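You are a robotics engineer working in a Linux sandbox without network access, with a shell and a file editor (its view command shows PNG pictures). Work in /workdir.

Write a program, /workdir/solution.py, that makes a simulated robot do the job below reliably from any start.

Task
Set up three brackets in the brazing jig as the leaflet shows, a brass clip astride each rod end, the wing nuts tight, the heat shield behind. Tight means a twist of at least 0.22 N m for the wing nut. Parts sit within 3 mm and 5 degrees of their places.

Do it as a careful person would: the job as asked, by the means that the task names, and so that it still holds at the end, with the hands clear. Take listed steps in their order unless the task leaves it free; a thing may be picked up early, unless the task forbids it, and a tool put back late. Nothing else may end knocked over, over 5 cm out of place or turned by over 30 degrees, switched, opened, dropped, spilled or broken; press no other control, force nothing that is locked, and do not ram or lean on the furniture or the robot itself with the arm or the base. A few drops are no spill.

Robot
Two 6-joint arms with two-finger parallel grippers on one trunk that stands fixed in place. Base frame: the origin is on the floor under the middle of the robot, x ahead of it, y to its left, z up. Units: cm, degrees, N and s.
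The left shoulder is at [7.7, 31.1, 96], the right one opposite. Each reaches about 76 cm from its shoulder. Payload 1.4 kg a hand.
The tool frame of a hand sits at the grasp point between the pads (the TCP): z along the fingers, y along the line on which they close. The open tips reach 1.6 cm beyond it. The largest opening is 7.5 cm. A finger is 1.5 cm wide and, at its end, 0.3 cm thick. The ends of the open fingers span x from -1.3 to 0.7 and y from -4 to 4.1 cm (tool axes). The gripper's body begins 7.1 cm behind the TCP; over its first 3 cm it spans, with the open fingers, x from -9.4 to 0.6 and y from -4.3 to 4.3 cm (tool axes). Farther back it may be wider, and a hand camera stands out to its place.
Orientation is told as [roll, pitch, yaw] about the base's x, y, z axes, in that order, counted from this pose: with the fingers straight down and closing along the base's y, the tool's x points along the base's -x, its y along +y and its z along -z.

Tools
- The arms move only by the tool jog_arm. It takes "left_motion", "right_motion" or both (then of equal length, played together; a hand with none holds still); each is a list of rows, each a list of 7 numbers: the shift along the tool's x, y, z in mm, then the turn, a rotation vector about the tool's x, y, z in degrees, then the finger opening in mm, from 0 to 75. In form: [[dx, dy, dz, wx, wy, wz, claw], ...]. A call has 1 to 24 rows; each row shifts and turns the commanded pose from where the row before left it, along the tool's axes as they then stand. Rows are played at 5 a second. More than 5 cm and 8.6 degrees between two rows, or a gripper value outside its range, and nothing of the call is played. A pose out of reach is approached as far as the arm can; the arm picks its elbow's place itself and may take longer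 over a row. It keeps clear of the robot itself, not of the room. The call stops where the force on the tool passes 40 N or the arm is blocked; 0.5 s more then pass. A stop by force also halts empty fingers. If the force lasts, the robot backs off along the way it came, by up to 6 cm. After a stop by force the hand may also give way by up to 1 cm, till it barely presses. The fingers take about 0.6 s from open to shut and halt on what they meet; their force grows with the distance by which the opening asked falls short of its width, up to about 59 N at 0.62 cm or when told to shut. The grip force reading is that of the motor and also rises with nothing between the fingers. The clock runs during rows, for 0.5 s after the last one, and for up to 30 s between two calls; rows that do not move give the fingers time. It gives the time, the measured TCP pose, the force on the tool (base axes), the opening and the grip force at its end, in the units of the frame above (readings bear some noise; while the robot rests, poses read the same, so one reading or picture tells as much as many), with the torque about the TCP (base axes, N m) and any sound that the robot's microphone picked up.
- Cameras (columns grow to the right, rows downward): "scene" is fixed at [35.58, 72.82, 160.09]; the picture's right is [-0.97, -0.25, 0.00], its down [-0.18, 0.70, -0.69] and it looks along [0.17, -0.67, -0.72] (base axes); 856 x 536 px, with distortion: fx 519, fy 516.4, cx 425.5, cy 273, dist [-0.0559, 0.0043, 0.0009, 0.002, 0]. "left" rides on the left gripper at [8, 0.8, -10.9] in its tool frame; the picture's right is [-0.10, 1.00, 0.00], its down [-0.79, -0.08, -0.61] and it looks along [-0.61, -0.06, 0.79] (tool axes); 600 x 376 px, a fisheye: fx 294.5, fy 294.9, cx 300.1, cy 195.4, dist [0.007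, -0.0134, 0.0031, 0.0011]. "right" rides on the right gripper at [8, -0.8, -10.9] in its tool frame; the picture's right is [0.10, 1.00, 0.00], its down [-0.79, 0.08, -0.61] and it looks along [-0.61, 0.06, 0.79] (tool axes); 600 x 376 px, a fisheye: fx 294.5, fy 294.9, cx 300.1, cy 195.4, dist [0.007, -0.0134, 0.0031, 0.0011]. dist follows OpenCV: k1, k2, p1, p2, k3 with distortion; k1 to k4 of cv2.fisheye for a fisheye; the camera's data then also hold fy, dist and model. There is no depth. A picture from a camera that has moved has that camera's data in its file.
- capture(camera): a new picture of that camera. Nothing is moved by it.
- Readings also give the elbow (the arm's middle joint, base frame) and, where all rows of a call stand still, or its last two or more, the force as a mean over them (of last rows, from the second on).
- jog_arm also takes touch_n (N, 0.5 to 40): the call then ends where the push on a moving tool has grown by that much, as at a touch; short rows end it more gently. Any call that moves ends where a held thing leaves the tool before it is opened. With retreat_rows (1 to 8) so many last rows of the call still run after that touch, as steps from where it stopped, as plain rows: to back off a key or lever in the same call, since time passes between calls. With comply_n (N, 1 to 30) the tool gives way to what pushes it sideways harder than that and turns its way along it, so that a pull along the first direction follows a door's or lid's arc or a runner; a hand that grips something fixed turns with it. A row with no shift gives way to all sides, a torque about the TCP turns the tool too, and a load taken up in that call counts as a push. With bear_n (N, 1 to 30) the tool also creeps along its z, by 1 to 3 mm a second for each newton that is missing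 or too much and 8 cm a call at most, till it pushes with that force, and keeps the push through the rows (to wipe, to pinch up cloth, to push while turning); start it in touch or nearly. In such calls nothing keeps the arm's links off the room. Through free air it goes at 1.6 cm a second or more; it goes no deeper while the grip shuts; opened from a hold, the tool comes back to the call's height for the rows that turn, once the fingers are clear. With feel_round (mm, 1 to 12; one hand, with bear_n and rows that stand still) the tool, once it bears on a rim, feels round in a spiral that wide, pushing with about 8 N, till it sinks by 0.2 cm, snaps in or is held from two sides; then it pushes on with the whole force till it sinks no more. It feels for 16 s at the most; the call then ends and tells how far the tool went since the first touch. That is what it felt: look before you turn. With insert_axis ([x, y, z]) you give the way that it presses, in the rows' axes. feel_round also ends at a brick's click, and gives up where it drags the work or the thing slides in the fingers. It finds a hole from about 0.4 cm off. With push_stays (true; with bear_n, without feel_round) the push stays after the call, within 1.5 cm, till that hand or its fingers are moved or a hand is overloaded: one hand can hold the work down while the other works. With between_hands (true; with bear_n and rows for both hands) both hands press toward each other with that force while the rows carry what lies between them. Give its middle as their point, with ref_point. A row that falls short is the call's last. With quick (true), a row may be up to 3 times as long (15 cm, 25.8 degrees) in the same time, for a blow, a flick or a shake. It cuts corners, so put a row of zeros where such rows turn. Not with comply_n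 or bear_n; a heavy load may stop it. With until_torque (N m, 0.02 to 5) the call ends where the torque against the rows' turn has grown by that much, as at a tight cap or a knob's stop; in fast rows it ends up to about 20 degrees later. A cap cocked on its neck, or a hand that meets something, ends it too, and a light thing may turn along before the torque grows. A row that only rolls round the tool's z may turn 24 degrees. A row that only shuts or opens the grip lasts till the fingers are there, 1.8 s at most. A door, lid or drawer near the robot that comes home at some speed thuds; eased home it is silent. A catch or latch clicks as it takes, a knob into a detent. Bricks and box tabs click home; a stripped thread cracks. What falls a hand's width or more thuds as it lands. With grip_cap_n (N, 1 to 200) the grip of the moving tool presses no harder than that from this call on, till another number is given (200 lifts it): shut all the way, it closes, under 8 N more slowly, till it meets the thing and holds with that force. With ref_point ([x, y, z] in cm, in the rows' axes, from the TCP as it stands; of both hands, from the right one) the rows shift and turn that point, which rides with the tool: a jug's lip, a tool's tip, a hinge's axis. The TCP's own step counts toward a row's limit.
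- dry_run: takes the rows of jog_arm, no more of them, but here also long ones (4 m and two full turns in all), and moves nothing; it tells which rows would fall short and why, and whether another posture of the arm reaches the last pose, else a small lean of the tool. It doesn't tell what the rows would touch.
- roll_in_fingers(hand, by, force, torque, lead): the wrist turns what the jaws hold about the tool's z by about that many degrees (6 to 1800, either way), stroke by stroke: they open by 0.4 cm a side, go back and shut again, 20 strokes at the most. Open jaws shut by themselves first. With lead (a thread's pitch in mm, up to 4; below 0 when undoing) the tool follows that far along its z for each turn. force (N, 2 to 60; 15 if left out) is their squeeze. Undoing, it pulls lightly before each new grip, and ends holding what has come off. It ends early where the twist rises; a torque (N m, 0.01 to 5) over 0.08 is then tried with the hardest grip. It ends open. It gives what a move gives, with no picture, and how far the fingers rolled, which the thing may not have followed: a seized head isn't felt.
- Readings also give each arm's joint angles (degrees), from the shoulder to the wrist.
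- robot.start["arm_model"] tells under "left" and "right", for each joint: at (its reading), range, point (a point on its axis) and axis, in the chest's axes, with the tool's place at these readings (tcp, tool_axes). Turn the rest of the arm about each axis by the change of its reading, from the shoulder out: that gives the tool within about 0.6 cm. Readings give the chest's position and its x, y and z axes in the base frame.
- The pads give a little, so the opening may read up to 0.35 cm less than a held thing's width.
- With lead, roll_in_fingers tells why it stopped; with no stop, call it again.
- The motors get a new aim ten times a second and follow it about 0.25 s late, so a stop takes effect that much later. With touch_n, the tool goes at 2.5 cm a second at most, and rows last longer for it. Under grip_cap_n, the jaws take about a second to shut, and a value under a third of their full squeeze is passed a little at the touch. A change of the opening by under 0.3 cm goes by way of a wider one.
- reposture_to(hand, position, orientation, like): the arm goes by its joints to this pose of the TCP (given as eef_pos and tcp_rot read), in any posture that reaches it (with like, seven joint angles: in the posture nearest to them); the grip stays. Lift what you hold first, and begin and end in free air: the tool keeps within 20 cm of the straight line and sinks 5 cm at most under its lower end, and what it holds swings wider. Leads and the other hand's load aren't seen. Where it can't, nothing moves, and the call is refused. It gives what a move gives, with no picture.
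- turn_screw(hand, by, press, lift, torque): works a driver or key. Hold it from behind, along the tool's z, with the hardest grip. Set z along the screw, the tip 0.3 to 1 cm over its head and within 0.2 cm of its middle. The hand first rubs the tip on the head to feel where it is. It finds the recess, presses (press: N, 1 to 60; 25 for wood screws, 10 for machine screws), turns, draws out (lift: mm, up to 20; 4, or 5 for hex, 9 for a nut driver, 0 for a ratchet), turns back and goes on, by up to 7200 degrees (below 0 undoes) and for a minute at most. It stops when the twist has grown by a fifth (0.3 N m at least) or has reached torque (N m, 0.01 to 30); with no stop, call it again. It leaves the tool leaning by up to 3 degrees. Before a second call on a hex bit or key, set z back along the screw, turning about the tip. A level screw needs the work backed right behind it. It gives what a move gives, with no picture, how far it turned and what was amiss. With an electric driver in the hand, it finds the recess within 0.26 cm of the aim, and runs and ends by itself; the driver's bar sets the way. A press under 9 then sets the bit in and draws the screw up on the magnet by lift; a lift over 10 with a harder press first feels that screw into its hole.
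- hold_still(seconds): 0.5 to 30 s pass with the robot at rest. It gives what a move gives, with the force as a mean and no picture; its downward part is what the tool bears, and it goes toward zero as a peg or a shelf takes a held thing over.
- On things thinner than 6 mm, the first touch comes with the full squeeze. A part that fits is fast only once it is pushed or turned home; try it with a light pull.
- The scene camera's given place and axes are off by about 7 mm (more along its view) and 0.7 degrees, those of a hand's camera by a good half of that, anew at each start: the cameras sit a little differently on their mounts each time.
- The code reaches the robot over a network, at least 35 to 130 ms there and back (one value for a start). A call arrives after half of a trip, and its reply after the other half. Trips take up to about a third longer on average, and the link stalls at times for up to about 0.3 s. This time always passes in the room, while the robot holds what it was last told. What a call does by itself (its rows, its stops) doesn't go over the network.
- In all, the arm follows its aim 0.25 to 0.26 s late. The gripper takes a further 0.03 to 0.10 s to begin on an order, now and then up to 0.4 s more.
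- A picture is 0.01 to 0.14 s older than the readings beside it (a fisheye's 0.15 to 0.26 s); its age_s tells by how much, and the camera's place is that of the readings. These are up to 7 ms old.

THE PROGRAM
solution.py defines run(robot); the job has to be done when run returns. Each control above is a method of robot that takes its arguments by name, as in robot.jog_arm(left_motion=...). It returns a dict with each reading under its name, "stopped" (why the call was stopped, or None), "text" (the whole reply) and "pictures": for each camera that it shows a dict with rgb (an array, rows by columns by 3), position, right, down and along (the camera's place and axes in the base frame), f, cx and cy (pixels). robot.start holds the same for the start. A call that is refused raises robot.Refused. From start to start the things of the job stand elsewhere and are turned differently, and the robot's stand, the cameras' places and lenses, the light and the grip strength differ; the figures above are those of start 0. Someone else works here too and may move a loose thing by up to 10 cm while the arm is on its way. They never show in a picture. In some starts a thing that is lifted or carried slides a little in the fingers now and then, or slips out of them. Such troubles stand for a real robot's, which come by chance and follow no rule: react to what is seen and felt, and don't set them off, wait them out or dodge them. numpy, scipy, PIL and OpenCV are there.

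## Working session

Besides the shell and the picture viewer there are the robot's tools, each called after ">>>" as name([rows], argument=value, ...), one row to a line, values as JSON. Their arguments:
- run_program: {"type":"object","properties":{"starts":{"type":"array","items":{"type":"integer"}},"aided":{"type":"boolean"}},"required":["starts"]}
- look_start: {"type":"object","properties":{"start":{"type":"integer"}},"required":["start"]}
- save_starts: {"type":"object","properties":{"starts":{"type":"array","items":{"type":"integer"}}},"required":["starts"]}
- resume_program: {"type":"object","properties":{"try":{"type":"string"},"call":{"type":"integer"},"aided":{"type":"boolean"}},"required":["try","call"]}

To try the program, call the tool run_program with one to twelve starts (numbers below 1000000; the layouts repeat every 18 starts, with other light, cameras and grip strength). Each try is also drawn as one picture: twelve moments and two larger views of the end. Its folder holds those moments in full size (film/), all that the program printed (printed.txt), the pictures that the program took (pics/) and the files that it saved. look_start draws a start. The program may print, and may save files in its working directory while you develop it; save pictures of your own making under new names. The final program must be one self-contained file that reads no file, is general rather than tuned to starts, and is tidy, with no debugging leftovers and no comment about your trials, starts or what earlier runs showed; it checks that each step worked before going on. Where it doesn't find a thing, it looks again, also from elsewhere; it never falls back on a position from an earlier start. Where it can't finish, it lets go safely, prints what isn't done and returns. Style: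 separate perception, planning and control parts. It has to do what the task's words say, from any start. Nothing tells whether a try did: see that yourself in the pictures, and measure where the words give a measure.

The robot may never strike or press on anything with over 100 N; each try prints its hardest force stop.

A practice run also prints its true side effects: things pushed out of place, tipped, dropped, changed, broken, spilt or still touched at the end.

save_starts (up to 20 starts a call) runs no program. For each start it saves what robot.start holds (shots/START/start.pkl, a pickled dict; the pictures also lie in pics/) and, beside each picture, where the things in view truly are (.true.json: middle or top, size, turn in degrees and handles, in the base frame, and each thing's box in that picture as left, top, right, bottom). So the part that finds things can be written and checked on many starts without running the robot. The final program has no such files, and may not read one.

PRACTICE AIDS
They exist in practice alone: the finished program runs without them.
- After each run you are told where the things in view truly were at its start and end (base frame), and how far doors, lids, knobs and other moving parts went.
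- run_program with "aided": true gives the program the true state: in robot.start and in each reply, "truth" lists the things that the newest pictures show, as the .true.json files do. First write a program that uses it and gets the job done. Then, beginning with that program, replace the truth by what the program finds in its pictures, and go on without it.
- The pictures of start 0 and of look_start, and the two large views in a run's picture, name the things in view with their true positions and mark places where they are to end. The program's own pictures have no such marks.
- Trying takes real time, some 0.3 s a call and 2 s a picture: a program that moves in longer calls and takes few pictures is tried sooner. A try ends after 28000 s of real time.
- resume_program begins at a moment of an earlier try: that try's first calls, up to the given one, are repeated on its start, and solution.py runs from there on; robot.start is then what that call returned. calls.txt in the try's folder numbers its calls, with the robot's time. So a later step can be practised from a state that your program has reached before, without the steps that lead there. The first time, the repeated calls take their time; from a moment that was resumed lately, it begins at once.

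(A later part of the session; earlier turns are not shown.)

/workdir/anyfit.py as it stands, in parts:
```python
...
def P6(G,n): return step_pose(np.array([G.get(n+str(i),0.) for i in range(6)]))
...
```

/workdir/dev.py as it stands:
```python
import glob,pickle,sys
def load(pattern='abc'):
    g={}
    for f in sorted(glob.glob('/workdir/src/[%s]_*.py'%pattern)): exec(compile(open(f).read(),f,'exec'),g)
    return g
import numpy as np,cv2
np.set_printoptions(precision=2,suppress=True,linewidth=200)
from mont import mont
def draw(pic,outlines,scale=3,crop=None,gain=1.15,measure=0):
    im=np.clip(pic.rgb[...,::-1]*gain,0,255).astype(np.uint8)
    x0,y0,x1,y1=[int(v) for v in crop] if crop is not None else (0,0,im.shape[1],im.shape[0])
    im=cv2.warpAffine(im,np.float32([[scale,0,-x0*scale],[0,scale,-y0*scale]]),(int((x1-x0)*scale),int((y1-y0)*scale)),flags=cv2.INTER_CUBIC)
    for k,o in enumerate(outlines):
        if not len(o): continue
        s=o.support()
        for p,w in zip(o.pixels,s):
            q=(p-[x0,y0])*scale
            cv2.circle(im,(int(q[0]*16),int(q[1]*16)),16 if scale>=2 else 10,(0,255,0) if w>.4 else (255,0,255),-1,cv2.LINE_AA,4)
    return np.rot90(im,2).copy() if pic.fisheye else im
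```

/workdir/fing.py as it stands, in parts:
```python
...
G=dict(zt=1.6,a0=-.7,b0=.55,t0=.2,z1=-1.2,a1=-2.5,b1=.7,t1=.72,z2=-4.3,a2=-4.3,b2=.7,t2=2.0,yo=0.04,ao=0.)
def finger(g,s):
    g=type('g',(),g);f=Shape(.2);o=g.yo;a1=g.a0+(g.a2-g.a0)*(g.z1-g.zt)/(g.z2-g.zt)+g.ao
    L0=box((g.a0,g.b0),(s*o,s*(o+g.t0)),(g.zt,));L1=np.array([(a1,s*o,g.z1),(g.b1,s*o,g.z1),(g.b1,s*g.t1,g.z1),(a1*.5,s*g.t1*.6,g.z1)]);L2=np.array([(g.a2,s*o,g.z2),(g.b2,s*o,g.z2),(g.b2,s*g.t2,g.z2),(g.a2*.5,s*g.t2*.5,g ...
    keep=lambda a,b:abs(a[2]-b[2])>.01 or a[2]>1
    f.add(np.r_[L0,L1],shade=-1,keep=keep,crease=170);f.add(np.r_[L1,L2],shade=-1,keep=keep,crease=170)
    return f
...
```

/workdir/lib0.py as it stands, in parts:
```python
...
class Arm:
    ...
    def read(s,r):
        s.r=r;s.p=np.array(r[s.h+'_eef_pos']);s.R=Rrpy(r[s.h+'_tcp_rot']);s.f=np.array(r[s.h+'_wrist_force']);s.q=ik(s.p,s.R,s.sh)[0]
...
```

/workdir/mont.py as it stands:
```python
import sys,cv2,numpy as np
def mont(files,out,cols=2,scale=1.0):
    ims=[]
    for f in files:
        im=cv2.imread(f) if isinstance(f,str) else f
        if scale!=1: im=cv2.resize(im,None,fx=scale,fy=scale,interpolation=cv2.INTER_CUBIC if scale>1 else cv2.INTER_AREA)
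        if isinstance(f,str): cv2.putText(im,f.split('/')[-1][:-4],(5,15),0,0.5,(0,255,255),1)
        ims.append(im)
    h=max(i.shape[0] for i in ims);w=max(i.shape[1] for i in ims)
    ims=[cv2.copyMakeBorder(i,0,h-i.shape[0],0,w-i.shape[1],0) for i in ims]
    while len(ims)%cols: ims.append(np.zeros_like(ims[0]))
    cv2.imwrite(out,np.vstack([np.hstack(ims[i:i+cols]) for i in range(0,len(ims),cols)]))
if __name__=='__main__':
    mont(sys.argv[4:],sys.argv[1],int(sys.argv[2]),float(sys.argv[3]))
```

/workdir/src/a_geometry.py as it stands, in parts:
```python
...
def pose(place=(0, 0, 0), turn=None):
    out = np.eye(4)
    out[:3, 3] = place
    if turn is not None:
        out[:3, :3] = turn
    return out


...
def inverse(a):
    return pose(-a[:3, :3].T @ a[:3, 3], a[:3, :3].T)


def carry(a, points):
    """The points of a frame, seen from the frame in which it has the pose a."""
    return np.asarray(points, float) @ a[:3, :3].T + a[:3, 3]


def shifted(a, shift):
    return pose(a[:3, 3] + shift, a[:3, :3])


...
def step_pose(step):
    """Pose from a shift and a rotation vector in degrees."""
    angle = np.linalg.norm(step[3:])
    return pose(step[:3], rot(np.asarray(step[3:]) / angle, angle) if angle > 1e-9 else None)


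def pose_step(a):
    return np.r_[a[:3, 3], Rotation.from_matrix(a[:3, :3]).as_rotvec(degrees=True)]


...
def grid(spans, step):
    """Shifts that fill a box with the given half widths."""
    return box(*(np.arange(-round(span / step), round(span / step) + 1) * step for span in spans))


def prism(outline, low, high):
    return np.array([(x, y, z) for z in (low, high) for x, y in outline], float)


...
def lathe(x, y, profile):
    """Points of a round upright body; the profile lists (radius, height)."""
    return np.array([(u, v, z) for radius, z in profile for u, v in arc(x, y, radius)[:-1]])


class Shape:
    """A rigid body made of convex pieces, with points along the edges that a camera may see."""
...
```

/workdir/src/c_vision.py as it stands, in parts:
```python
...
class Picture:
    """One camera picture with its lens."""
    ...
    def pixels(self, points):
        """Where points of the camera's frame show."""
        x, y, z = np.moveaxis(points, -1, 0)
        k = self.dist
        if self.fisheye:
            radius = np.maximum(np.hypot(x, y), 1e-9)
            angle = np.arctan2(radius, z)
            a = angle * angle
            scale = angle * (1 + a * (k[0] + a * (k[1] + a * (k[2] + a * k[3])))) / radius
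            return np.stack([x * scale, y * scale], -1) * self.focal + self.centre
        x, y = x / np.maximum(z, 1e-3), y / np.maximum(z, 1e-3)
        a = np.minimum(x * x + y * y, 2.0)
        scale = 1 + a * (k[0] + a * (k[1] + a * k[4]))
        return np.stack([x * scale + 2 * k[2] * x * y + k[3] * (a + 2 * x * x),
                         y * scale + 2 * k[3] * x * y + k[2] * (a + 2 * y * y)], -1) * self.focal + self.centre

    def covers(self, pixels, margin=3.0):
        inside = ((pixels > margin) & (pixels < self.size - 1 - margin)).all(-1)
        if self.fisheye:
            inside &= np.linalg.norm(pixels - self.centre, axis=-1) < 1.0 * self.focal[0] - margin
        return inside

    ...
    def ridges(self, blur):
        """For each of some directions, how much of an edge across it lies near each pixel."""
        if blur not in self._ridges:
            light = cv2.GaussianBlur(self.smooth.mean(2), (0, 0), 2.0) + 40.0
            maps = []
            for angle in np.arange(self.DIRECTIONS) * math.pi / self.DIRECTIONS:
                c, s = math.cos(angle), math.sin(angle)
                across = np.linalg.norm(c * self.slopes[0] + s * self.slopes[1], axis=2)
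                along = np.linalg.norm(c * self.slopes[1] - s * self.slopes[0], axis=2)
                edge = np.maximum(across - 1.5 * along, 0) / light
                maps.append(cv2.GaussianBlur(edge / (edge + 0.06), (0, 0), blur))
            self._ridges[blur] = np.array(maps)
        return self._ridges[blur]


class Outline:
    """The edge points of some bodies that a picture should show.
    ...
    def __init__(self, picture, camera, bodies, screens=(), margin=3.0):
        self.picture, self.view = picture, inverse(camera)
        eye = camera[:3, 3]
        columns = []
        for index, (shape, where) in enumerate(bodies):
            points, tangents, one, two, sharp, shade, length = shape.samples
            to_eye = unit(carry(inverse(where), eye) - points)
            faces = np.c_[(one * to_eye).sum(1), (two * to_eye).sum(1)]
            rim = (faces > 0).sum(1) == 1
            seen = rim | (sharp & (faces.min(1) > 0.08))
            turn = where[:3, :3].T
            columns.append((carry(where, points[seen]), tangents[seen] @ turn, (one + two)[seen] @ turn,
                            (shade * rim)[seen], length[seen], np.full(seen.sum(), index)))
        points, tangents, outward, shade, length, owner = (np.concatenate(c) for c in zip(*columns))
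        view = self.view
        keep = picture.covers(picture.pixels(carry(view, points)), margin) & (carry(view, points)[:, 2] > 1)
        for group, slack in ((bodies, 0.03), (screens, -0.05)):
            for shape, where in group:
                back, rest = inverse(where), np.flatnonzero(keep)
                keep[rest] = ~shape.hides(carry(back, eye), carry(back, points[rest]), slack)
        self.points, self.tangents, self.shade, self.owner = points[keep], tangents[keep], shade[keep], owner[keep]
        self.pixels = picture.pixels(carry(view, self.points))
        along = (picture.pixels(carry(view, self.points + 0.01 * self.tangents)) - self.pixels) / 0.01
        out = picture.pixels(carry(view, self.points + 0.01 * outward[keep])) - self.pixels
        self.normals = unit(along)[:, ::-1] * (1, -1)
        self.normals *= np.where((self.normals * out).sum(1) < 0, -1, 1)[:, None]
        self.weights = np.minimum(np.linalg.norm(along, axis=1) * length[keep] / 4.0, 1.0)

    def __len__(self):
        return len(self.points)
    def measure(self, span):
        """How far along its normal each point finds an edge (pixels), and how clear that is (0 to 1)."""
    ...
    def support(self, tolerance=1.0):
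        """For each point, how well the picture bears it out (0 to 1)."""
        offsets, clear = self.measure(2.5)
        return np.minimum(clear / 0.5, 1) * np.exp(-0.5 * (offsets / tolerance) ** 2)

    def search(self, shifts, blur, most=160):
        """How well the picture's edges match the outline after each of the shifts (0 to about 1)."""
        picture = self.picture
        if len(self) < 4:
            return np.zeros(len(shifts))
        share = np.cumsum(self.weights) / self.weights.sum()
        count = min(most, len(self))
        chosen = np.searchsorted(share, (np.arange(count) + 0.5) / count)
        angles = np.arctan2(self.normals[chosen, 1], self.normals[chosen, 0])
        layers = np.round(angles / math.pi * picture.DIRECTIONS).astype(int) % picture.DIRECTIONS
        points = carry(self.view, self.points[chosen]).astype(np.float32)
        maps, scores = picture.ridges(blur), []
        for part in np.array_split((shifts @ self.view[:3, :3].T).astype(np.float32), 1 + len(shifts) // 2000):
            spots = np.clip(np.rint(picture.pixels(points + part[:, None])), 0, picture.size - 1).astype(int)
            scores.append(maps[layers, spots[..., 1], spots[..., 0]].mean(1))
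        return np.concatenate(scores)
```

View /workdir/v/a.png

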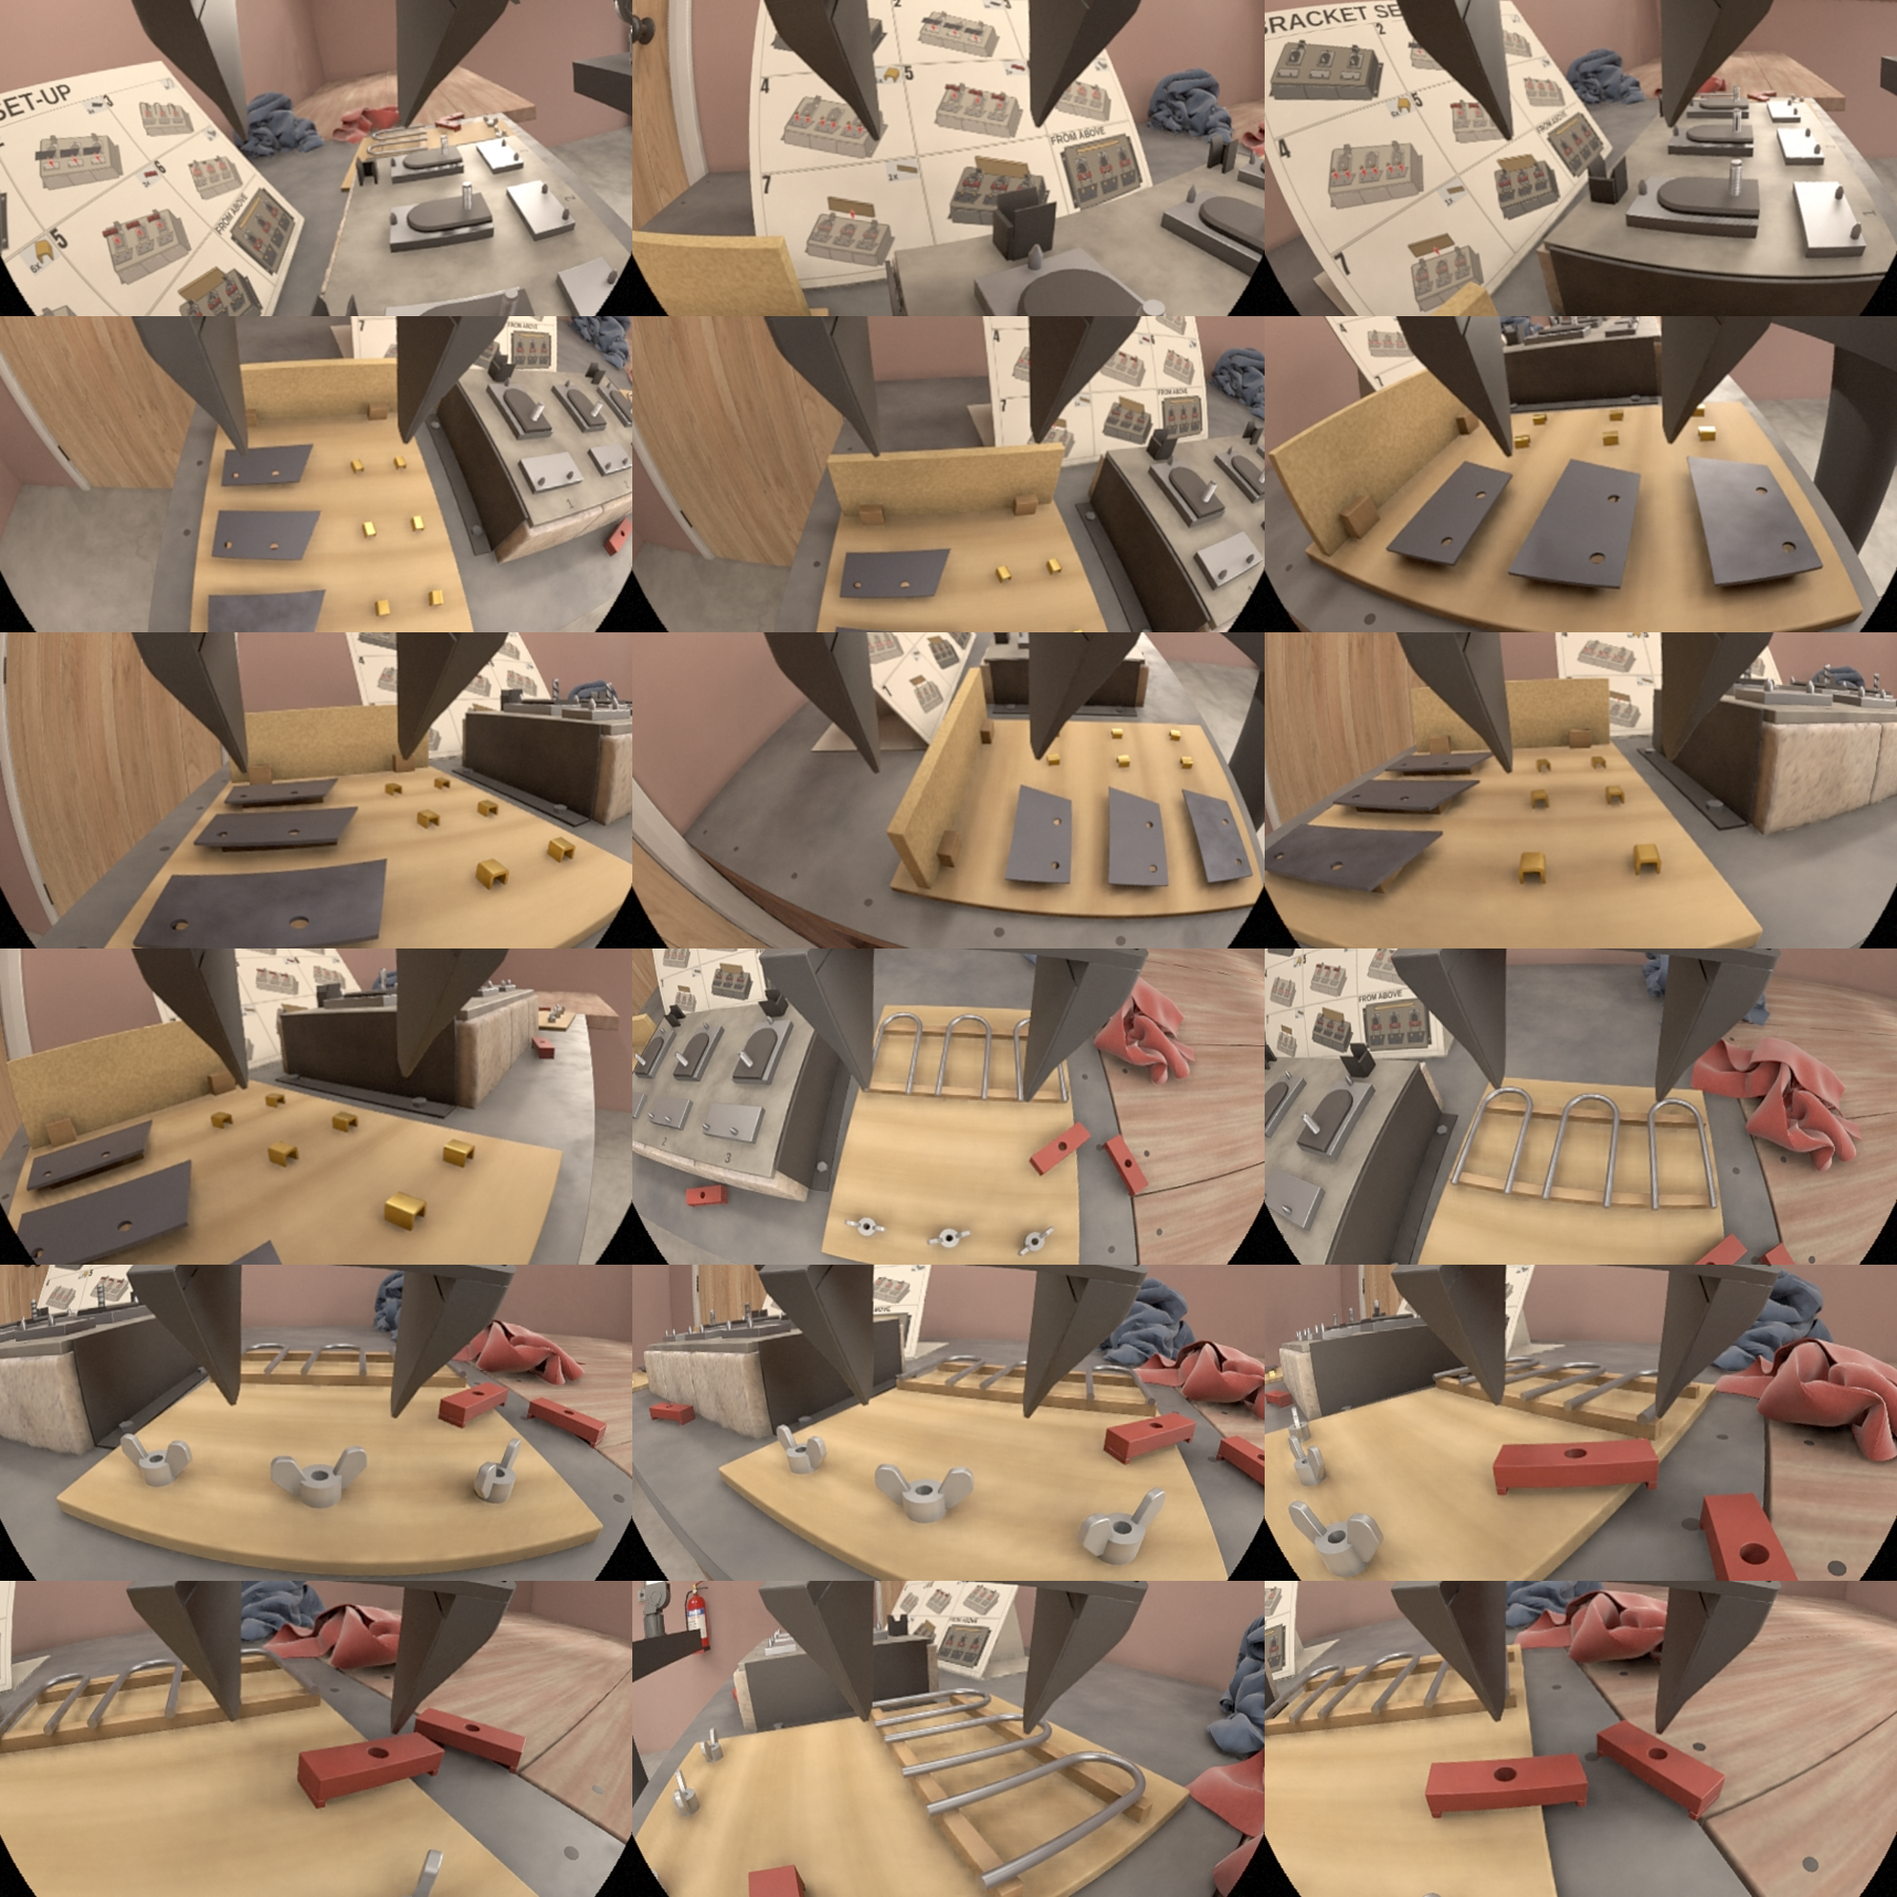

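```bash
cd /workdir && cat > t.py <<'E'
from dev import *
LOG=pickle.load(open('runs/005_start8/log.pkl','rb'));D={l[0]:l for l in LOG}
def im(k,c,s=1,g=0.55,size=(150,100)):
    a=np.rot90((255*(D[k][2]['rgb'][:300,:,::-1]/255.)**g).astype(np.uint8),2)
    a=a[c[1]-size[1]//2:c[1]+size[1]//2,c[0]-size[0]//2:c[0]+size[0]//2]
    return cv2.resize(a,None,fx=s,fy=s,interpolation=cv2.INTER_CUBIC)
mont([im('fork0',(400,180),6),im('fork2',(390,180),6),im('fork1',(375,225),6),im('fork1',(525,170),6),im('rb2',(300,200),6),im('lb5',(305,220),6)],'v/a.png',2)
E
python t.py
```

```text
(no output)
```

View /workdir/v/a.png

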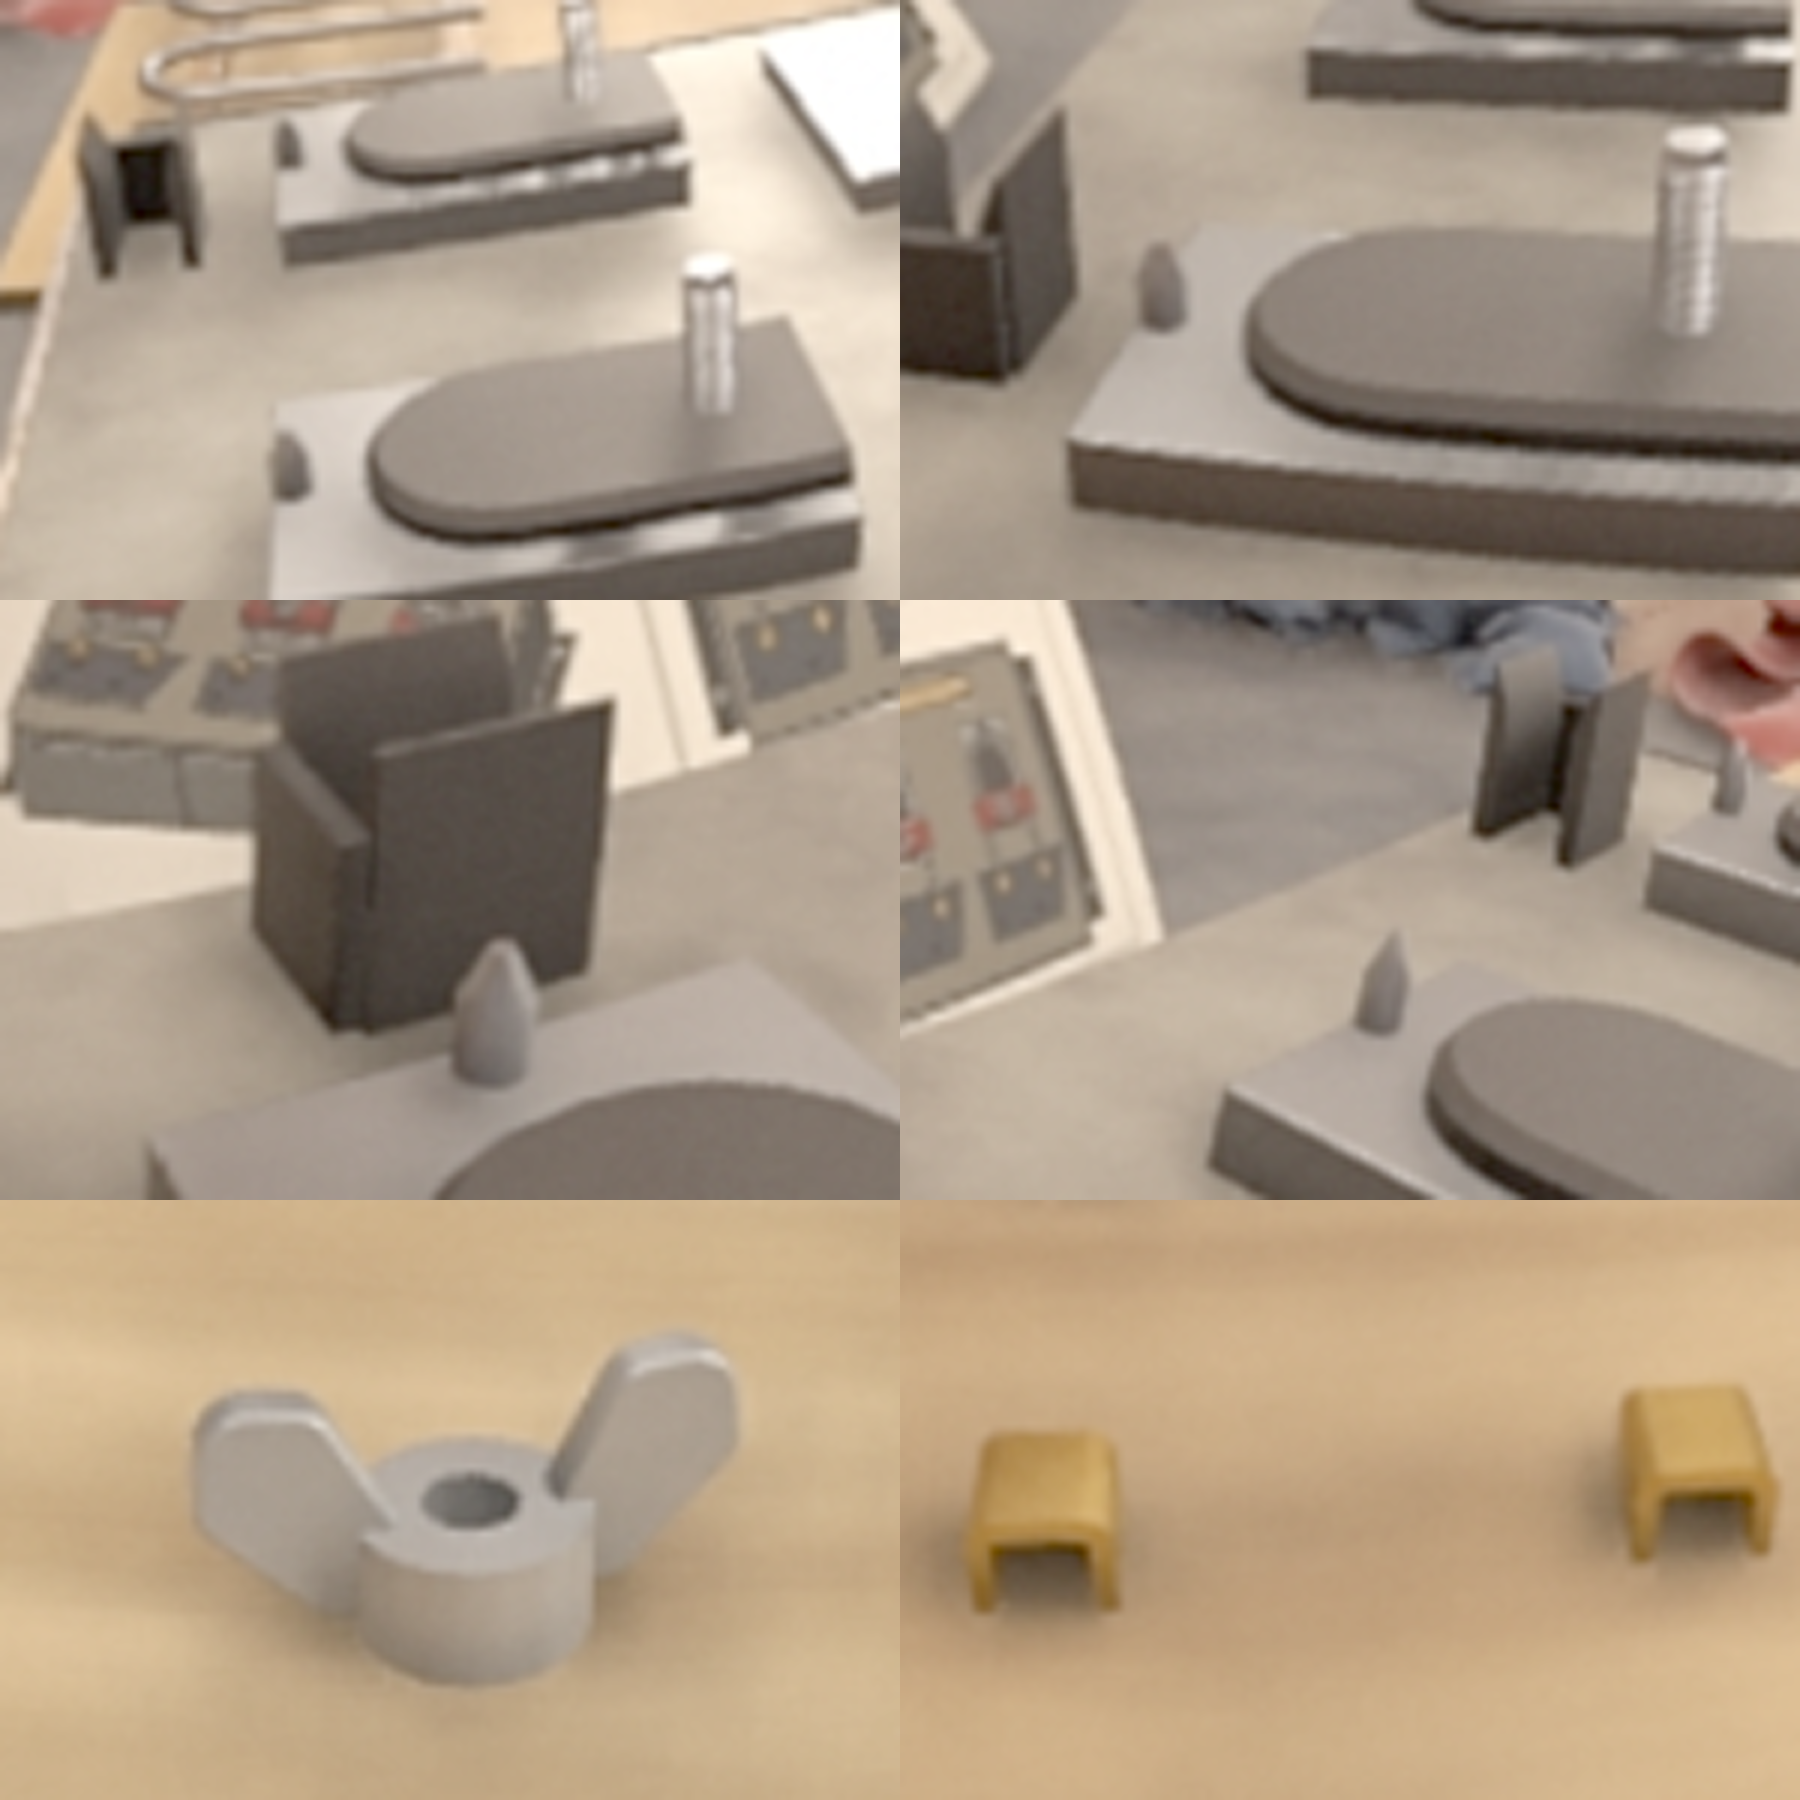

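```bash
cd /workdir && cat > jig2.py <<'E'
from anyfit import *
import lib0
JG=dict(sB=-4.4,sF=-8.0,sL=4.2,sR=-3.0,sz=.8,rB=6.45,rF=-1.6,rW=2.6,rz=1.0,fW=2.05,fx=3.0,fF=-1.55,fz=1.5,fc=.2,fh=1.3,tr=.4,tz=3.7,jF=-10.8,jB=10.8,jL=16.9,jR=-16.9,
 p1x=-7.4,p1y=3.4,p2x=-7.4,p2y=-.8,pr=.28,ph=1.35,pt=1.75,bx=6.15,bh=1.6,bt=2.1,kx=9.0,kw=.68,kv=.88,ko=.98,ki=9.4,ke=11.55,kE=11.85,kh=2.0,kz=3.0,kq=2.2,st=11.5)
def jig(g):
    g=type('g',(),g);s=Shape(.3)
    s.add(box((g.jF,g.jB),(g.jR,g.jL),(-.3,0)),keep=lambda a,b:min(a[2],b[2])>-.01)
    for y in(g.st,0,-g.st):
        s.add(box((g.sF,g.sB),(y+g.sR,y+g.sL),(0,g.sz)))
        s.add(box((g.rF,g.rB),(y-g.rW,y+g.rW),(0,g.rz)))
        o=lambda w:[*arc(g.fx,y,w,-90,90,13),(g.fF,y+w),(g.fF,y-w)]
        s.add(np.r_[prism(o(g.fW),g.rz,g.fh),prism(o(g.fW-g.fc),g.rz,g.fz)],crease=60)
        s.add(lathe(0,y,[(g.tr,g.fz),(g.tr,g.tz-.08),(g.tr-.08,g.tz)]),crease=80)
        for x,yy in((g.p1x,g.p1y),(g.p2x,g.p2y)): s.add(lathe(x,y+yy,[(g.pr,g.sz),(g.pr,g.ph),(.06,g.pt)]),crease=80)
        s.add(lathe(g.bx,y,[(g.pr,g.rz),(g.pr,g.bh),(.06,g.bt)]),crease=80)
    for sy in(1,-1):
        for sx in(1,-1):
            s.add([(g.kx+sx*x,sy*y,z) for y in(g.ki,g.ke) for x,z in((g.kw,0),(g.ko,0),(g.kw,g.kh),(g.kv,g.kz),(g.ko,g.kz))],shade=-1,crease=170)
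        s.add(box((g.kx-g.ko,g.kx+g.ko),(sy*g.ke,sy*g.kE),(0,g.kq)),shade=-1,crease=170)
    return s
import fing
FG=pickle.load(open('fing.pkl','rb'));F={s:fing.finger(FG,s) for s in(1,-1)}
BODY=Shape().add(box((-9,.9),(-6.5,6.5),(-12,-4.3)),edges=False)
def hand(tool,w): return [(F[s],tool@pose((0,s*w/2,0))) for s in(1,-1)]+[(BODY,tool)]
def refine(pic,cam,bodies,mount,w,spans=(6,4,3,2,2)):
    for span in spans:
        o=Outline(pic,cam,bodies,hand(cam@inverse(mount),w));off,cl=o.measure(span);wt=o.weights*cl/(1+(off/(.3*span))**2)**2
        J=np.array([((pic.pixels(carry(inverse(cam@step_pose(np.eye(6)[j]*.001)),o.points))-o.pixels)*o.normals).sum(1)/.001 for j in range(6)]).T
        H=J.T@(J*wt[:,None])+np.eye(6);cam=cam@step_pose(np.linalg.solve(H,J.T@(wt*off)))
    return cam,(o.support()*o.weights).sum()/o.weights.sum(),H
if __name__=='__main__':
    S=jig(JG);out={}
    for n,J0 in(('8',(51.8,-5.3,81.7)),('3',None)):
        LOG=pickle.load(open('runs/005_start%s/log.pkl'%n,'rb'));ims=[]
        for h in('left','right'):
          for l in LOG:
            if l[1]!=h or l[0][:3] not in('cal','for'): continue
            pic=Picture(l[2]);T=pose(l[3],l[4]);mount=P6(FG,h+n)@inverse(T)@pic.told;best=(0,)
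            first=l[0].endswith('t0')
            if first: corr=np.eye(3);Jp=np.array(J0 or (55,0,81.7))
            for attempt in range(3):
              big=attempt>0 or first
              for rv in (grid((4,4,0),4) if big else [np.zeros(3)]):
                cam=T@pose((0,0,0),corr@step_pose(np.r_[0,0,0,rv])[:3,:3])@mount
                o=Outline(pic,cam,[(S,pose(Jp))],hand(cam@inverse(mount),l[6]));G=grid((8,9,2) if attempt==2 else (3,3,2),.4 if attempt==2 else .25);sc=o.search(G,2.)
                c,q,H=refine(pic,shifted(cam,-G[sc.argmax()]-Jp),[(S,np.eye(4))],mount,l[6])
                if q>best[0]: best=(q,c,H)
              if best[0]>.6: break
            q,c,H=best;Tt=c@inverse(mount)
            if q>.6: corr=T[:3,:3].T@Tt[:3,:3];Jp=T[:3,3]-Tt[:3,3]
            print(n,l[0],round(q,2),T[:3,3]-Tt[:3,3],pose_step(inverse(T)@Tt)[3:],flush=True)
            out[n,l[0]]=dict(q=q,cam=c,H=H,mount=mount,T=T,h=h,w=l[6],joints=l[9],force=l[7],moment=l[8])
    pickle.dump(out,open('cal.pkl','wb'))
E
time python jig2.py
```

```text
8 calleft0 0.53 [50.28 -4.13 79.84] [ 2.79 -4.12 -0.33]
8 calleft1 0.48 [50.78 -4.15 80.71] [ 4.73 -0.73 -0.62]
8 calleft2 0.41 [50.2  -3.65 80.54] [ 3.87 -0.08 -0.43]
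8 calleft3 0.44 [51.04 -4.04 80.79] [ 3.97 -3.8  -0.46]
8 calleft4 0.33 [50.34 -3.95 80.04] [ 3.72  3.45 -0.36]
8 calleft5 0.53 [50.75 -5.15 79.95] [-3.71 -0.48  0.91]
8 calleft6 0.43 [51.06 -3.71 80.27] [ 3.84 -0.07 -0.84]
8 calleft7 0.51 [50.43 -4.17 80.52] [ 2.49 -4.23 -0.55]
8 calleft8 0.72 [50.99 -4.12 80.49] [-1.72 -5.23 -0.45]
8 calleft9 0.8 [50.98 -4.04 80.8 ] [-1.65 -5.7  -0.75]
8 calleft10 0.79 [51.31 -4.24 80.67] [-1.84 -4.68 -0.51]
8 calleft11 0.78 [50.98 -4.4  80.15] [-1.23 -5.66 -0.49]
8 calleft12 0.8 [50.82 -4.26 80.69] [-2.56 -5.6  -0.74]
8 calleft13 0.37 [51.32 -3.2  79.81] [ 1.93 -1.73 -0.9 ]
8 calleft14 0.73 [50.85 -4.68 80.88] [-4.97 -3.71 -0.1 ]
8 calleft15 0.75 [51.26 -4.09 80.11] [-3.43 -4.21  0.85]
8 fork0 0.34 [50.   -2.44 78.16] [-7.39 -8.6   0.42]
8 fork1 0.41 [52.25 -5.33 80.25] [ 0.61 -4.87  0.48]
8 fork2 0.75 [50.96 -5.02 80.15] [-3.49 -3.86  1.14]
8 calright0 0.38 [51.11 -3.94 83.28] [-0.63 -2.72  0.94]
8 calright1 0.56 [50.5  -3.56 82.28] [-2.2   1.42  1.02]
8 calright2 0.57 [50.21 -4.54 82.06] [0.96 3.82 1.05]
8 calright3 0.42 [50.04 -4.63 81.83] [-3.98  4.57  0.72]
8 calright4 0.54 [50.02 -4.17 82.1 ] [0.68 3.54 0.77]
8 calright5 0.41 [51.02 -4.16 80.95] [0.2  3.96 0.44]
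8 calright6 0.72 [49.94 -4.38 82.81] [2.09 3.6  0.04]
8 calright7 0.47 [50.34 -4.19 83.05] [-1.38  0.57  1.26]
8 calright8 0.45 [49.97 -4.44 82.89] [-1.93  0.8   0.84]
8 calright9 0.57 [49.72 -4.59 81.49] [2.73 5.39 1.03]
8 calright10 0.49 [50.63 -4.78 82.98] [-2.57  0.43  0.89]
8 calright11 0.67 [50.26 -4.18 82.34] [-0.22  3.66  1.11]
8 calright12 0.47 [51.27 -5.95 82.6 ] [-0.16 -0.53  2.15]
8 calright13 0.75 [49.95 -4.12 82.12] [3.31 0.77 0.25]
8 calright14 0.83 [50.14 -4.2  82.09] [3.64 1.45 1.18]
8 calright15 0.47 [51.02 -5.25 83.37] [-0.31 -1.25  1.73]
3 calleft0 0.79 [50.84 -5.06 81.02] [ 0.18 -1.62  1.2 ]
3 calleft1 0.74 [50.93 -5.24 81.25] [ 2.03 -0.2   1.15]
3 calleft2 0.82 [50.96 -5.16 81.33] [ 1.15 -0.67  1.  ]
3 calleft3 0.81 [50.8  -5.15 81.24] [ 1.1  -1.17  0.98]
3 calleft4 0.79 [51.08 -5.31 81.39] [ 1.37 -0.11  1.59]
3 calleft5 0.74 [50.49 -5.43 80.83] [-1.2  -0.63  2.09]
3 calleft6 0.74 [50.88 -5.28 81.15] [1.47 0.55 1.07]
3 calleft7 0.82 [50.75 -5.22 81.1 ] [ 0.38 -1.51  0.95]
3 calleft8 0.76 [50.68 -5.14 81.02] [-0.56 -1.73  1.42]
3 calleft9 0.77 [50.6  -5.12 81.04] [-0.29 -1.87  1.55]
3 calleft10 0.71 [50.74 -5.12 81.25] [-0.62 -1.61  1.67]
3 calleft11 0.73 [50.7  -5.3  80.88] [-0.23 -1.88  1.57]
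3 calleft12 0.75 [50.6  -5.16 80.95] [-0.92 -1.82  1.29]
3 calleft13 0.63 [51.03 -5.06 81.09] [ 0.64 -0.98  0.85]
3 calleft14 0.75 [50.38 -5.35 80.9 ] [-0.94 -0.88  1.41]
3 calleft15 0.76 [50.74 -5.18 80.92] [-0.92 -1.15  2.05]
3 fork0 0.52 [49.62 -4.76 78.76] [-4.5  -4.76  2.73]
3 fork1 0.68 [50.84 -5.59 80.84] [ 0.29 -1.75  1.46]
3 fork2 0.72 [50.44 -5.38 80.8 ] [-0.89 -1.44  1.86]
3 calright0 0.37 [50.96  5.54 82.07] [ 3.5  -0.69 -0.67]
3 calright1 0.43 [49.6  -6.52 81.71] [ 3.57  3.11 -1.04]
3 calright2 0.33 [50.98 -5.68 82.01] [ 0.32 -3.8  -0.5 ]
3 calright3 0.34 [50.13 -6.26 80.92] [ 3.11  4.03 -0.12]
3 calright4 0.35 [49.16 -5.86 81.7 ] [ 3.35  3.46 -0.61]
3 calright5 0.4 [50.12 -5.61 81.64] [-0.46  0.31 -1.1 ]
3 calright6 0.31 [50.63 -5.6  79.81] [ 0.15  3.63 -0.23]
3 calright7 0.37 [50.19 -5.59 81.08] [ 0.15  3.38 -0.85]
3 calright8 0.39 [50.31 -6.26 81.01] [ 3.93  2.51 -0.54]
3 calright9 0.37 [51.11 -6.95 81.53] [ 3.71 -2.84 -0.73]
3 calright10 0.41 [50.46 -6.99 80.78] [ 3.16  4.09 -0.62]
3 calright11 0.31 [50.13 -6.06 81.78] [ 4.17  0.12 -0.34]
3 calright12 0.47 [50.46 -6.05 80.64] [ 0.17  2.46 -1.56]
3 calright13 0.33 [50.17 -5.91 81.17] [ 3.98  0.66 -0.66]
3 calright14 0.36 [49.73 -6.28 82.81] [ 4.11 -3.42 -0.62]
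3 calright15 0.46 [49.8  -5.56 80.45] [-3.71  3.46 -0.89]
real	4m5.558s
user	4m3.291s
sys	0m2.278s
```

```bash
cd /workdir && python - <<'E'
s=open('src/c_vision.py').read()
s=s[:s.index("    def search(")]
s+='''    def match(self, steps, blur, most=120):
        """How well the picture's edges match after each step (a shift, and a turn about the middle)."""
        picture, turn = self.picture, self.view[:3, :3]
        share = np.cumsum(self.weights) / self.weights.sum()
        chosen = np.searchsorted(share, (np.arange(most) + 0.5) / most)
        angles = np.arctan2(self.normals[chosen, 1], self.normals[chosen, 0])
        layers = np.round(angles / math.pi * picture.DIRECTIONS).astype(int) % picture.DIRECTIONS
        arms = (self.points[chosen] - self.middle).astype(np.float32)
        maps, scores = picture.ridges(blur), []
        for part in np.array_split(steps, 1 + len(steps) // 1000):
            turns = turn @ Rotation.from_rotvec(part[:, 3:], degrees=True).as_matrix() if part.shape[1] > 3 else turn[None]
            points = arms @ turns.transpose(0, 2, 1).astype(np.float32)
            points = points + carry(self.view, self.middle + part[:, :3]).astype(np.float32)[:, None]
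            spots = np.clip(np.rint(picture.pixels(points)), 0, picture.size - 1).astype(int)
            scores.append(maps[layers, spots[..., 1], spots[..., 0]].mean(1))
        return np.concatenate(scores)

    def climb(self, start, spread, blurs=(4.0, 4.0, 4.0, 2.0, 2.0, 2.0, 1.0, 1.0), tries=300):
        """The best step near start, found by drawing ever closer samples; spread is their covariance."""
        random = np.random.default_rng(0)
        for blur in blurs:
            steps = np.r_[[start], random.multivariate_normal(start, spread, tries)]
            best = steps[np.argsort(-self.match(steps, blur))[:tries // 12]]
            start, spread = best.mean(0), 0.8 * np.cov(best.T) + 0.2 * spread
        return start

    def motion(self, step):
        """A step as a change of pose in the outline's frame."""
        return pose(self.middle) @ step_pose(step) @ pose(-self.middle)
'''
s=s.replace('''        self.weights = np.minimum(np.linalg.norm(along, axis=1) * length[keep] / 4.0, 1.0)
''','''        self.weights = np.minimum(np.linalg.norm(along, axis=1) * length[keep] / 4.0, 1.0)
        self.middle = self.weights @ self.points / max(self.weights.sum(), 1e-9)
''')
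s=s.replace('''        if blur not in self._ridges:
            light = cv2.GaussianBlur(self.smooth.mean(2), (0, 0), 2.0) + 40.0
            maps = []
            for angle in np.arange(self.DIRECTIONS) * math.pi / self.DIRECTIONS:
                c, s = math.cos(angle), math.sin(angle)
                across = np.linalg.norm(c * self.slopes[0] + s * self.slopes[1], axis=2)
                along = np.linalg.norm(c * self.slopes[1] - s * self.slopes[0], axis=2)
                edge = np.maximum(across - 1.5 * along, 0) / light
                maps.append(cv2.GaussianBlur(edge / (edge + 0.06), (0, 0), blur))
            self._ridges[blur] = np.array(maps)
        return self._ridges[blur]
''','''        if not self._ridges:
            light = cv2.GaussianBlur(self.smooth.mean(2), (0, 0), 2.0) + 40.0
            gx, gy = self.slopes
            xx, xy, yy = (cv2.transform(a * b, np.ones((1, 3))) for a, b in ((gx, gx), (gx, gy), (gy, gy)))
            self._ridges[0] = []
            for angle in np.arange(self.DIRECTIONS) * math.pi / self.DIRECTIONS:
                c, s = math.cos(angle), math.sin(angle)
                across = np.maximum(c * c * xx + 2 * c * s * xy + s * s * yy, 0)
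                edge = np.maximum(np.sqrt(across) - 1.5 * np.sqrt(np.maximum(xx + yy - across, 0)), 0) / light
                edge = edge / (edge + 0.06)
                edge[~self.covers(np.moveaxis(np.indices(self.size[::-1])[::-1], 0, -1))] = 0
                self._ridges[0].append(edge - 0.7 * cv2.blur(edge, (25, 25)))
        if blur not in self._ridges:
            self._ridges[blur] = np.array([cv2.GaussianBlur(edge, (0, 0), blur) for edge in self._ridges[0]])
        return self._ridges[blur]
''')
s=s.replace('''            self._ridges[0] = []
''','''            blind = ~self.covers(np.moveaxis(np.indices(self.size[::-1])[::-1], 0, -1))
            self._ridges[0] = []
''').replace("edge[~self.covers(np.moveaxis(np.indices(self.size[::-1])[::-1], 0, -1))] = 0","edge[blind] = 0")
s=s.replace('''        x, y, z = np.moveaxis(points, -1, 0)
        k = self.dist
''','''        x, y, z = np.moveaxis(points, -1, 0)
        k = self.dist.tolist()
''')
open('src/c_vision.py','w').write(s)
s=open('jig2.py').read()
a=s.index("            if first: corr");b=s.index("            q,c,H=best")
s=s[:a]+'''            if first: corr=np.eye(3);Jp=np.array((51,-5,81.5))
            cam=T@mount;o=Outline(pic,cam,[(S,pose(Jp))],hand(T,l[6]));G=grid((3,3,2),.5);sc=o.match(G,4.)
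            for k in range(5):
                g=G[sc.argmax()];sc[np.linalg.norm(G-g,axis=1)<1.5]=-9
                st=o.climb(np.r_[g,0,0,0],np.diag([.7,.7,.7,4,4,2])**2)
                c,q,H=refine(pic,pose(-Jp)@inverse(o.motion(st))@cam,[(S,np.eye(4))],mount,l[6],(5,4,3,3,2,2))
                if q>best[0]: best=(q,c,H)
                if q>.7: break
'''+s[b:].replace("print(n,l[0],","print(n,l[0],k,")
open('jig2.py','w').write(s)
E
time python jig2.py
```

```text
8 calleft0 0 0.82 [51.2  -3.78 80.25] [ 0.99 -5.94 -1.67]
8 calleft1 0 0.76 [51.02 -4.2  81.06] [ 6.11 -1.19 -2.18]
8 calleft2 0 0.81 [51.15 -3.7  80.89] [ 3.9  -3.71 -2.8 ]
8 calleft3 0 0.81 [51.08 -3.74 80.98] [ 3.49 -4.8  -2.1 ]
8 calleft4 0 0.78 [51.12 -3.85 80.7 ] [ 4.04 -2.85 -3.61]
8 calleft5 0 0.76 [50.87 -5.1  80.42] [-4.67 -1.71  2.29]
8 calleft6 0 0.81 [51.06 -3.7  80.97] [ 5.31 -1.57 -3.11]
8 calleft7 0 0.82 [50.99 -4.01 80.62] [ 1.33 -5.56 -1.89]
8 calleft8 0 0.78 [51.09 -4.11 80.55] [-2.05 -5.58 -0.56]
8 calleft9 0 0.8 [50.97 -4.04 80.82] [-1.61 -5.74 -0.75]
8 calleft10 0 0.79 [51.32 -4.23 80.67] [-1.9  -4.61 -0.47]
8 calleft11 0 0.79 [50.98 -4.41 80.16] [-1.18 -5.69 -0.5 ]
8 calleft12 0 0.8 [50.83 -4.23 80.7 ] [-2.65 -5.61 -0.75]
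8 calleft13 0 0.78 [51.15 -3.8  80.63] [ 4.53 -2.58 -3.68]
8 calleft14 0 0.77 [50.88 -4.81 80.68] [-4.81 -3.29  0.01]
8 calleft15 0 0.78 [51.22 -4.2  80.08] [-3.1  -4.4   0.91]
8 fork0 2 0.83 [48.94 -3.89 75.64] [-8.67 -8.07  4.66]
8 fork1 4 0.37 [52.51 -7.02 79.82] [-0.15 -1.07 -2.06]
8 fork2 4 0.28 [52.25  0.86 75.02] [-3.68  2.45  2.7 ]
8 calright0 0 0.78 [50.6  -4.73 81.78] [-2.92  2.3   3.88]
8 calright1 0 0.84 [50.44 -4.63 81.87] [0.02 3.63 2.7 ]
8 calright2 0 0.82 [50.53 -4.83 81.94] [1.81 3.08 2.03]
8 calright3 0 0.76 [50.66 -4.92 81.86] [-1.64  3.23  3.24]
8 calright4 0 0.85 [50.16 -4.42 82.06] [1.76 3.32 1.75]
8 calright5 0 0.75 [50.67 -4.64 81.92] [-3.18  2.19  4.21]
8 calright6 0 0.79 [49.94 -4.28 82.81] [1.7  3.55 0.04]
8 calright7 0 0.82 [50.41 -4.66 82.32] [-0.36  3.63  2.71]
8 calright8 0 0.81 [50.48 -4.82 81.89] [-0.53  3.29  3.  ]
8 calright9 0 0.85 [50.45 -4.69 81.83] [1.96 2.7  2.38]
8 calright10 0 0.83 [50.81 -5.17 81.71] [-2.15  3.24  3.45]
8 calright11 0 0.8 [50.28 -4.48 82.33] [0.57 3.84 1.47]
8 calright12 0 0.75 [50.75 -5.54 81.75] [-2.47  0.33  5.56]
8 calright13 0 0.77 [49.99 -4.12 82.08] [3.23 0.88 0.13]
8 calright14 0 0.83 [50.14 -4.21 82.08] [3.67 1.47 1.19]
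8 calright15 0 0.77 [50.86 -5.23 81.97] [-2.72  2.22  4.29]
3 calleft0 0 0.81 [50.81 -5.1  81.07] [ 0.32 -1.74  1.31]
3 calleft1 0 0.78 [50.94 -5.24 81.22] [ 2.05 -0.1   1.11]
3 calleft2 0 0.82 [50.96 -5.16 81.33] [ 1.14 -0.69  1.  ]
3 calleft3 0 0.81 [50.8  -5.17 81.29] [ 1.15 -1.36  1.01]
3 calleft4 0 0.79 [51.07 -5.32 81.38] [ 1.38 -0.02  1.6 ]
3 calleft5 0 0.75 [50.54 -5.39 80.84] [-1.41 -0.64  2.16]
3 calleft6 0 0.81 [50.97 -5.17 81.31] [ 1.51 -0.48  0.84]
3 calleft7 0 0.82 [50.76 -5.23 81.1 ] [ 0.37 -1.54  0.95]
3 calleft8 0 0.76 [50.68 -5.12 81.04] [-0.62 -1.72  1.41]
3 calleft9 0 0.77 [50.6  -5.12 81.05] [-0.3  -1.88  1.55]
3 calleft10 0 0.77 [50.86 -5.2  81.02] [-0.52 -1.2   1.53]
3 calleft11 0 0.76 [50.7  -5.39 80.87] [-0.06 -1.94  1.64]
3 calleft12 0 0.75 [50.61 -5.13 80.98] [-1.   -1.88  1.27]
3 calleft13 0 0.78 [50.95 -5.23 81.2 ] [ 1.36 -0.68  0.82]
3 calleft14 0 0.74 [50.56 -5.21 81.05] [-1.85 -1.31  1.42]
3 calleft15 0 0.76 [50.75 -5.18 80.92] [-0.92 -1.15  2.06]
3 fork0 0 0.76 [49.25 -4.95 78.45] [-3.88 -4.06  3.39]
3 fork1 0 0.7 [50.74 -5.59 80.97] [ 0.76 -1.53  1.32]
3 fork2 0 0.73 [50.48 -5.27 80.76] [-1.2  -1.48  2.06]
3 calright0 0 0.77 [50.27 -5.53 81.36] [ 0.13  1.07 -3.65]
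3 calright1 0 0.82 [50.36 -5.3  81.55] [ 0.85  0.53 -3.99]
3 calright2 0 0.8 [50.67 -5.5  81.46] [ 0.82 -0.02 -4.19]
3 calright3 0 0.74 [50.43 -5.53 81.34] [ 0.51  0.87 -3.89]
3 calright4 0 0.81 [50.47 -5.29 81.56] [ 1.06  0.03 -4.39]
3 calright5 0 0.73 [50.23 -5.53 81.36] [-0.19  1.18 -3.6 ]
3 calright6 0 0.74 [50.43 -5.18 81.78] [ 0.94  0.26 -5.  ]
3 calright7 0 0.8 [50.45 -5.37 81.56] [ 0.68  0.68 -3.99]
3 calright8 0 0.79 [50.36 -5.33 81.33] [ 0.67  0.5  -3.81]
3 calright9 0 0.82 [50.53 -5.42 81.4 ] [ 0.72 -0.48 -3.97]
3 calright10 0 0.79 [50.46 -5.66 81.25] [ 0.34  1.17 -3.8 ]
3 calright11 0 0.78 [50.48 -5.25 81.5 ] [ 0.67  0.55 -4.55]
3 calright12 0 0.72 [50.44 -5.6  81.34] [-0.28  0.56 -3.16]
3 calright13 0 0.73 [50.64 -5.3  81.48] [ 0.43 -0.84 -4.53]
3 calright14 0 0.79 [50.61 -5.27 81.55] [ 1.05 -0.73 -4.36]
3 calright15 0 0.75 [50.57 -5.57 81.4 ] [-0.11  1.19 -3.61]
real	0m15.182s
user	0m14.316s
sys	0m0.963s
```

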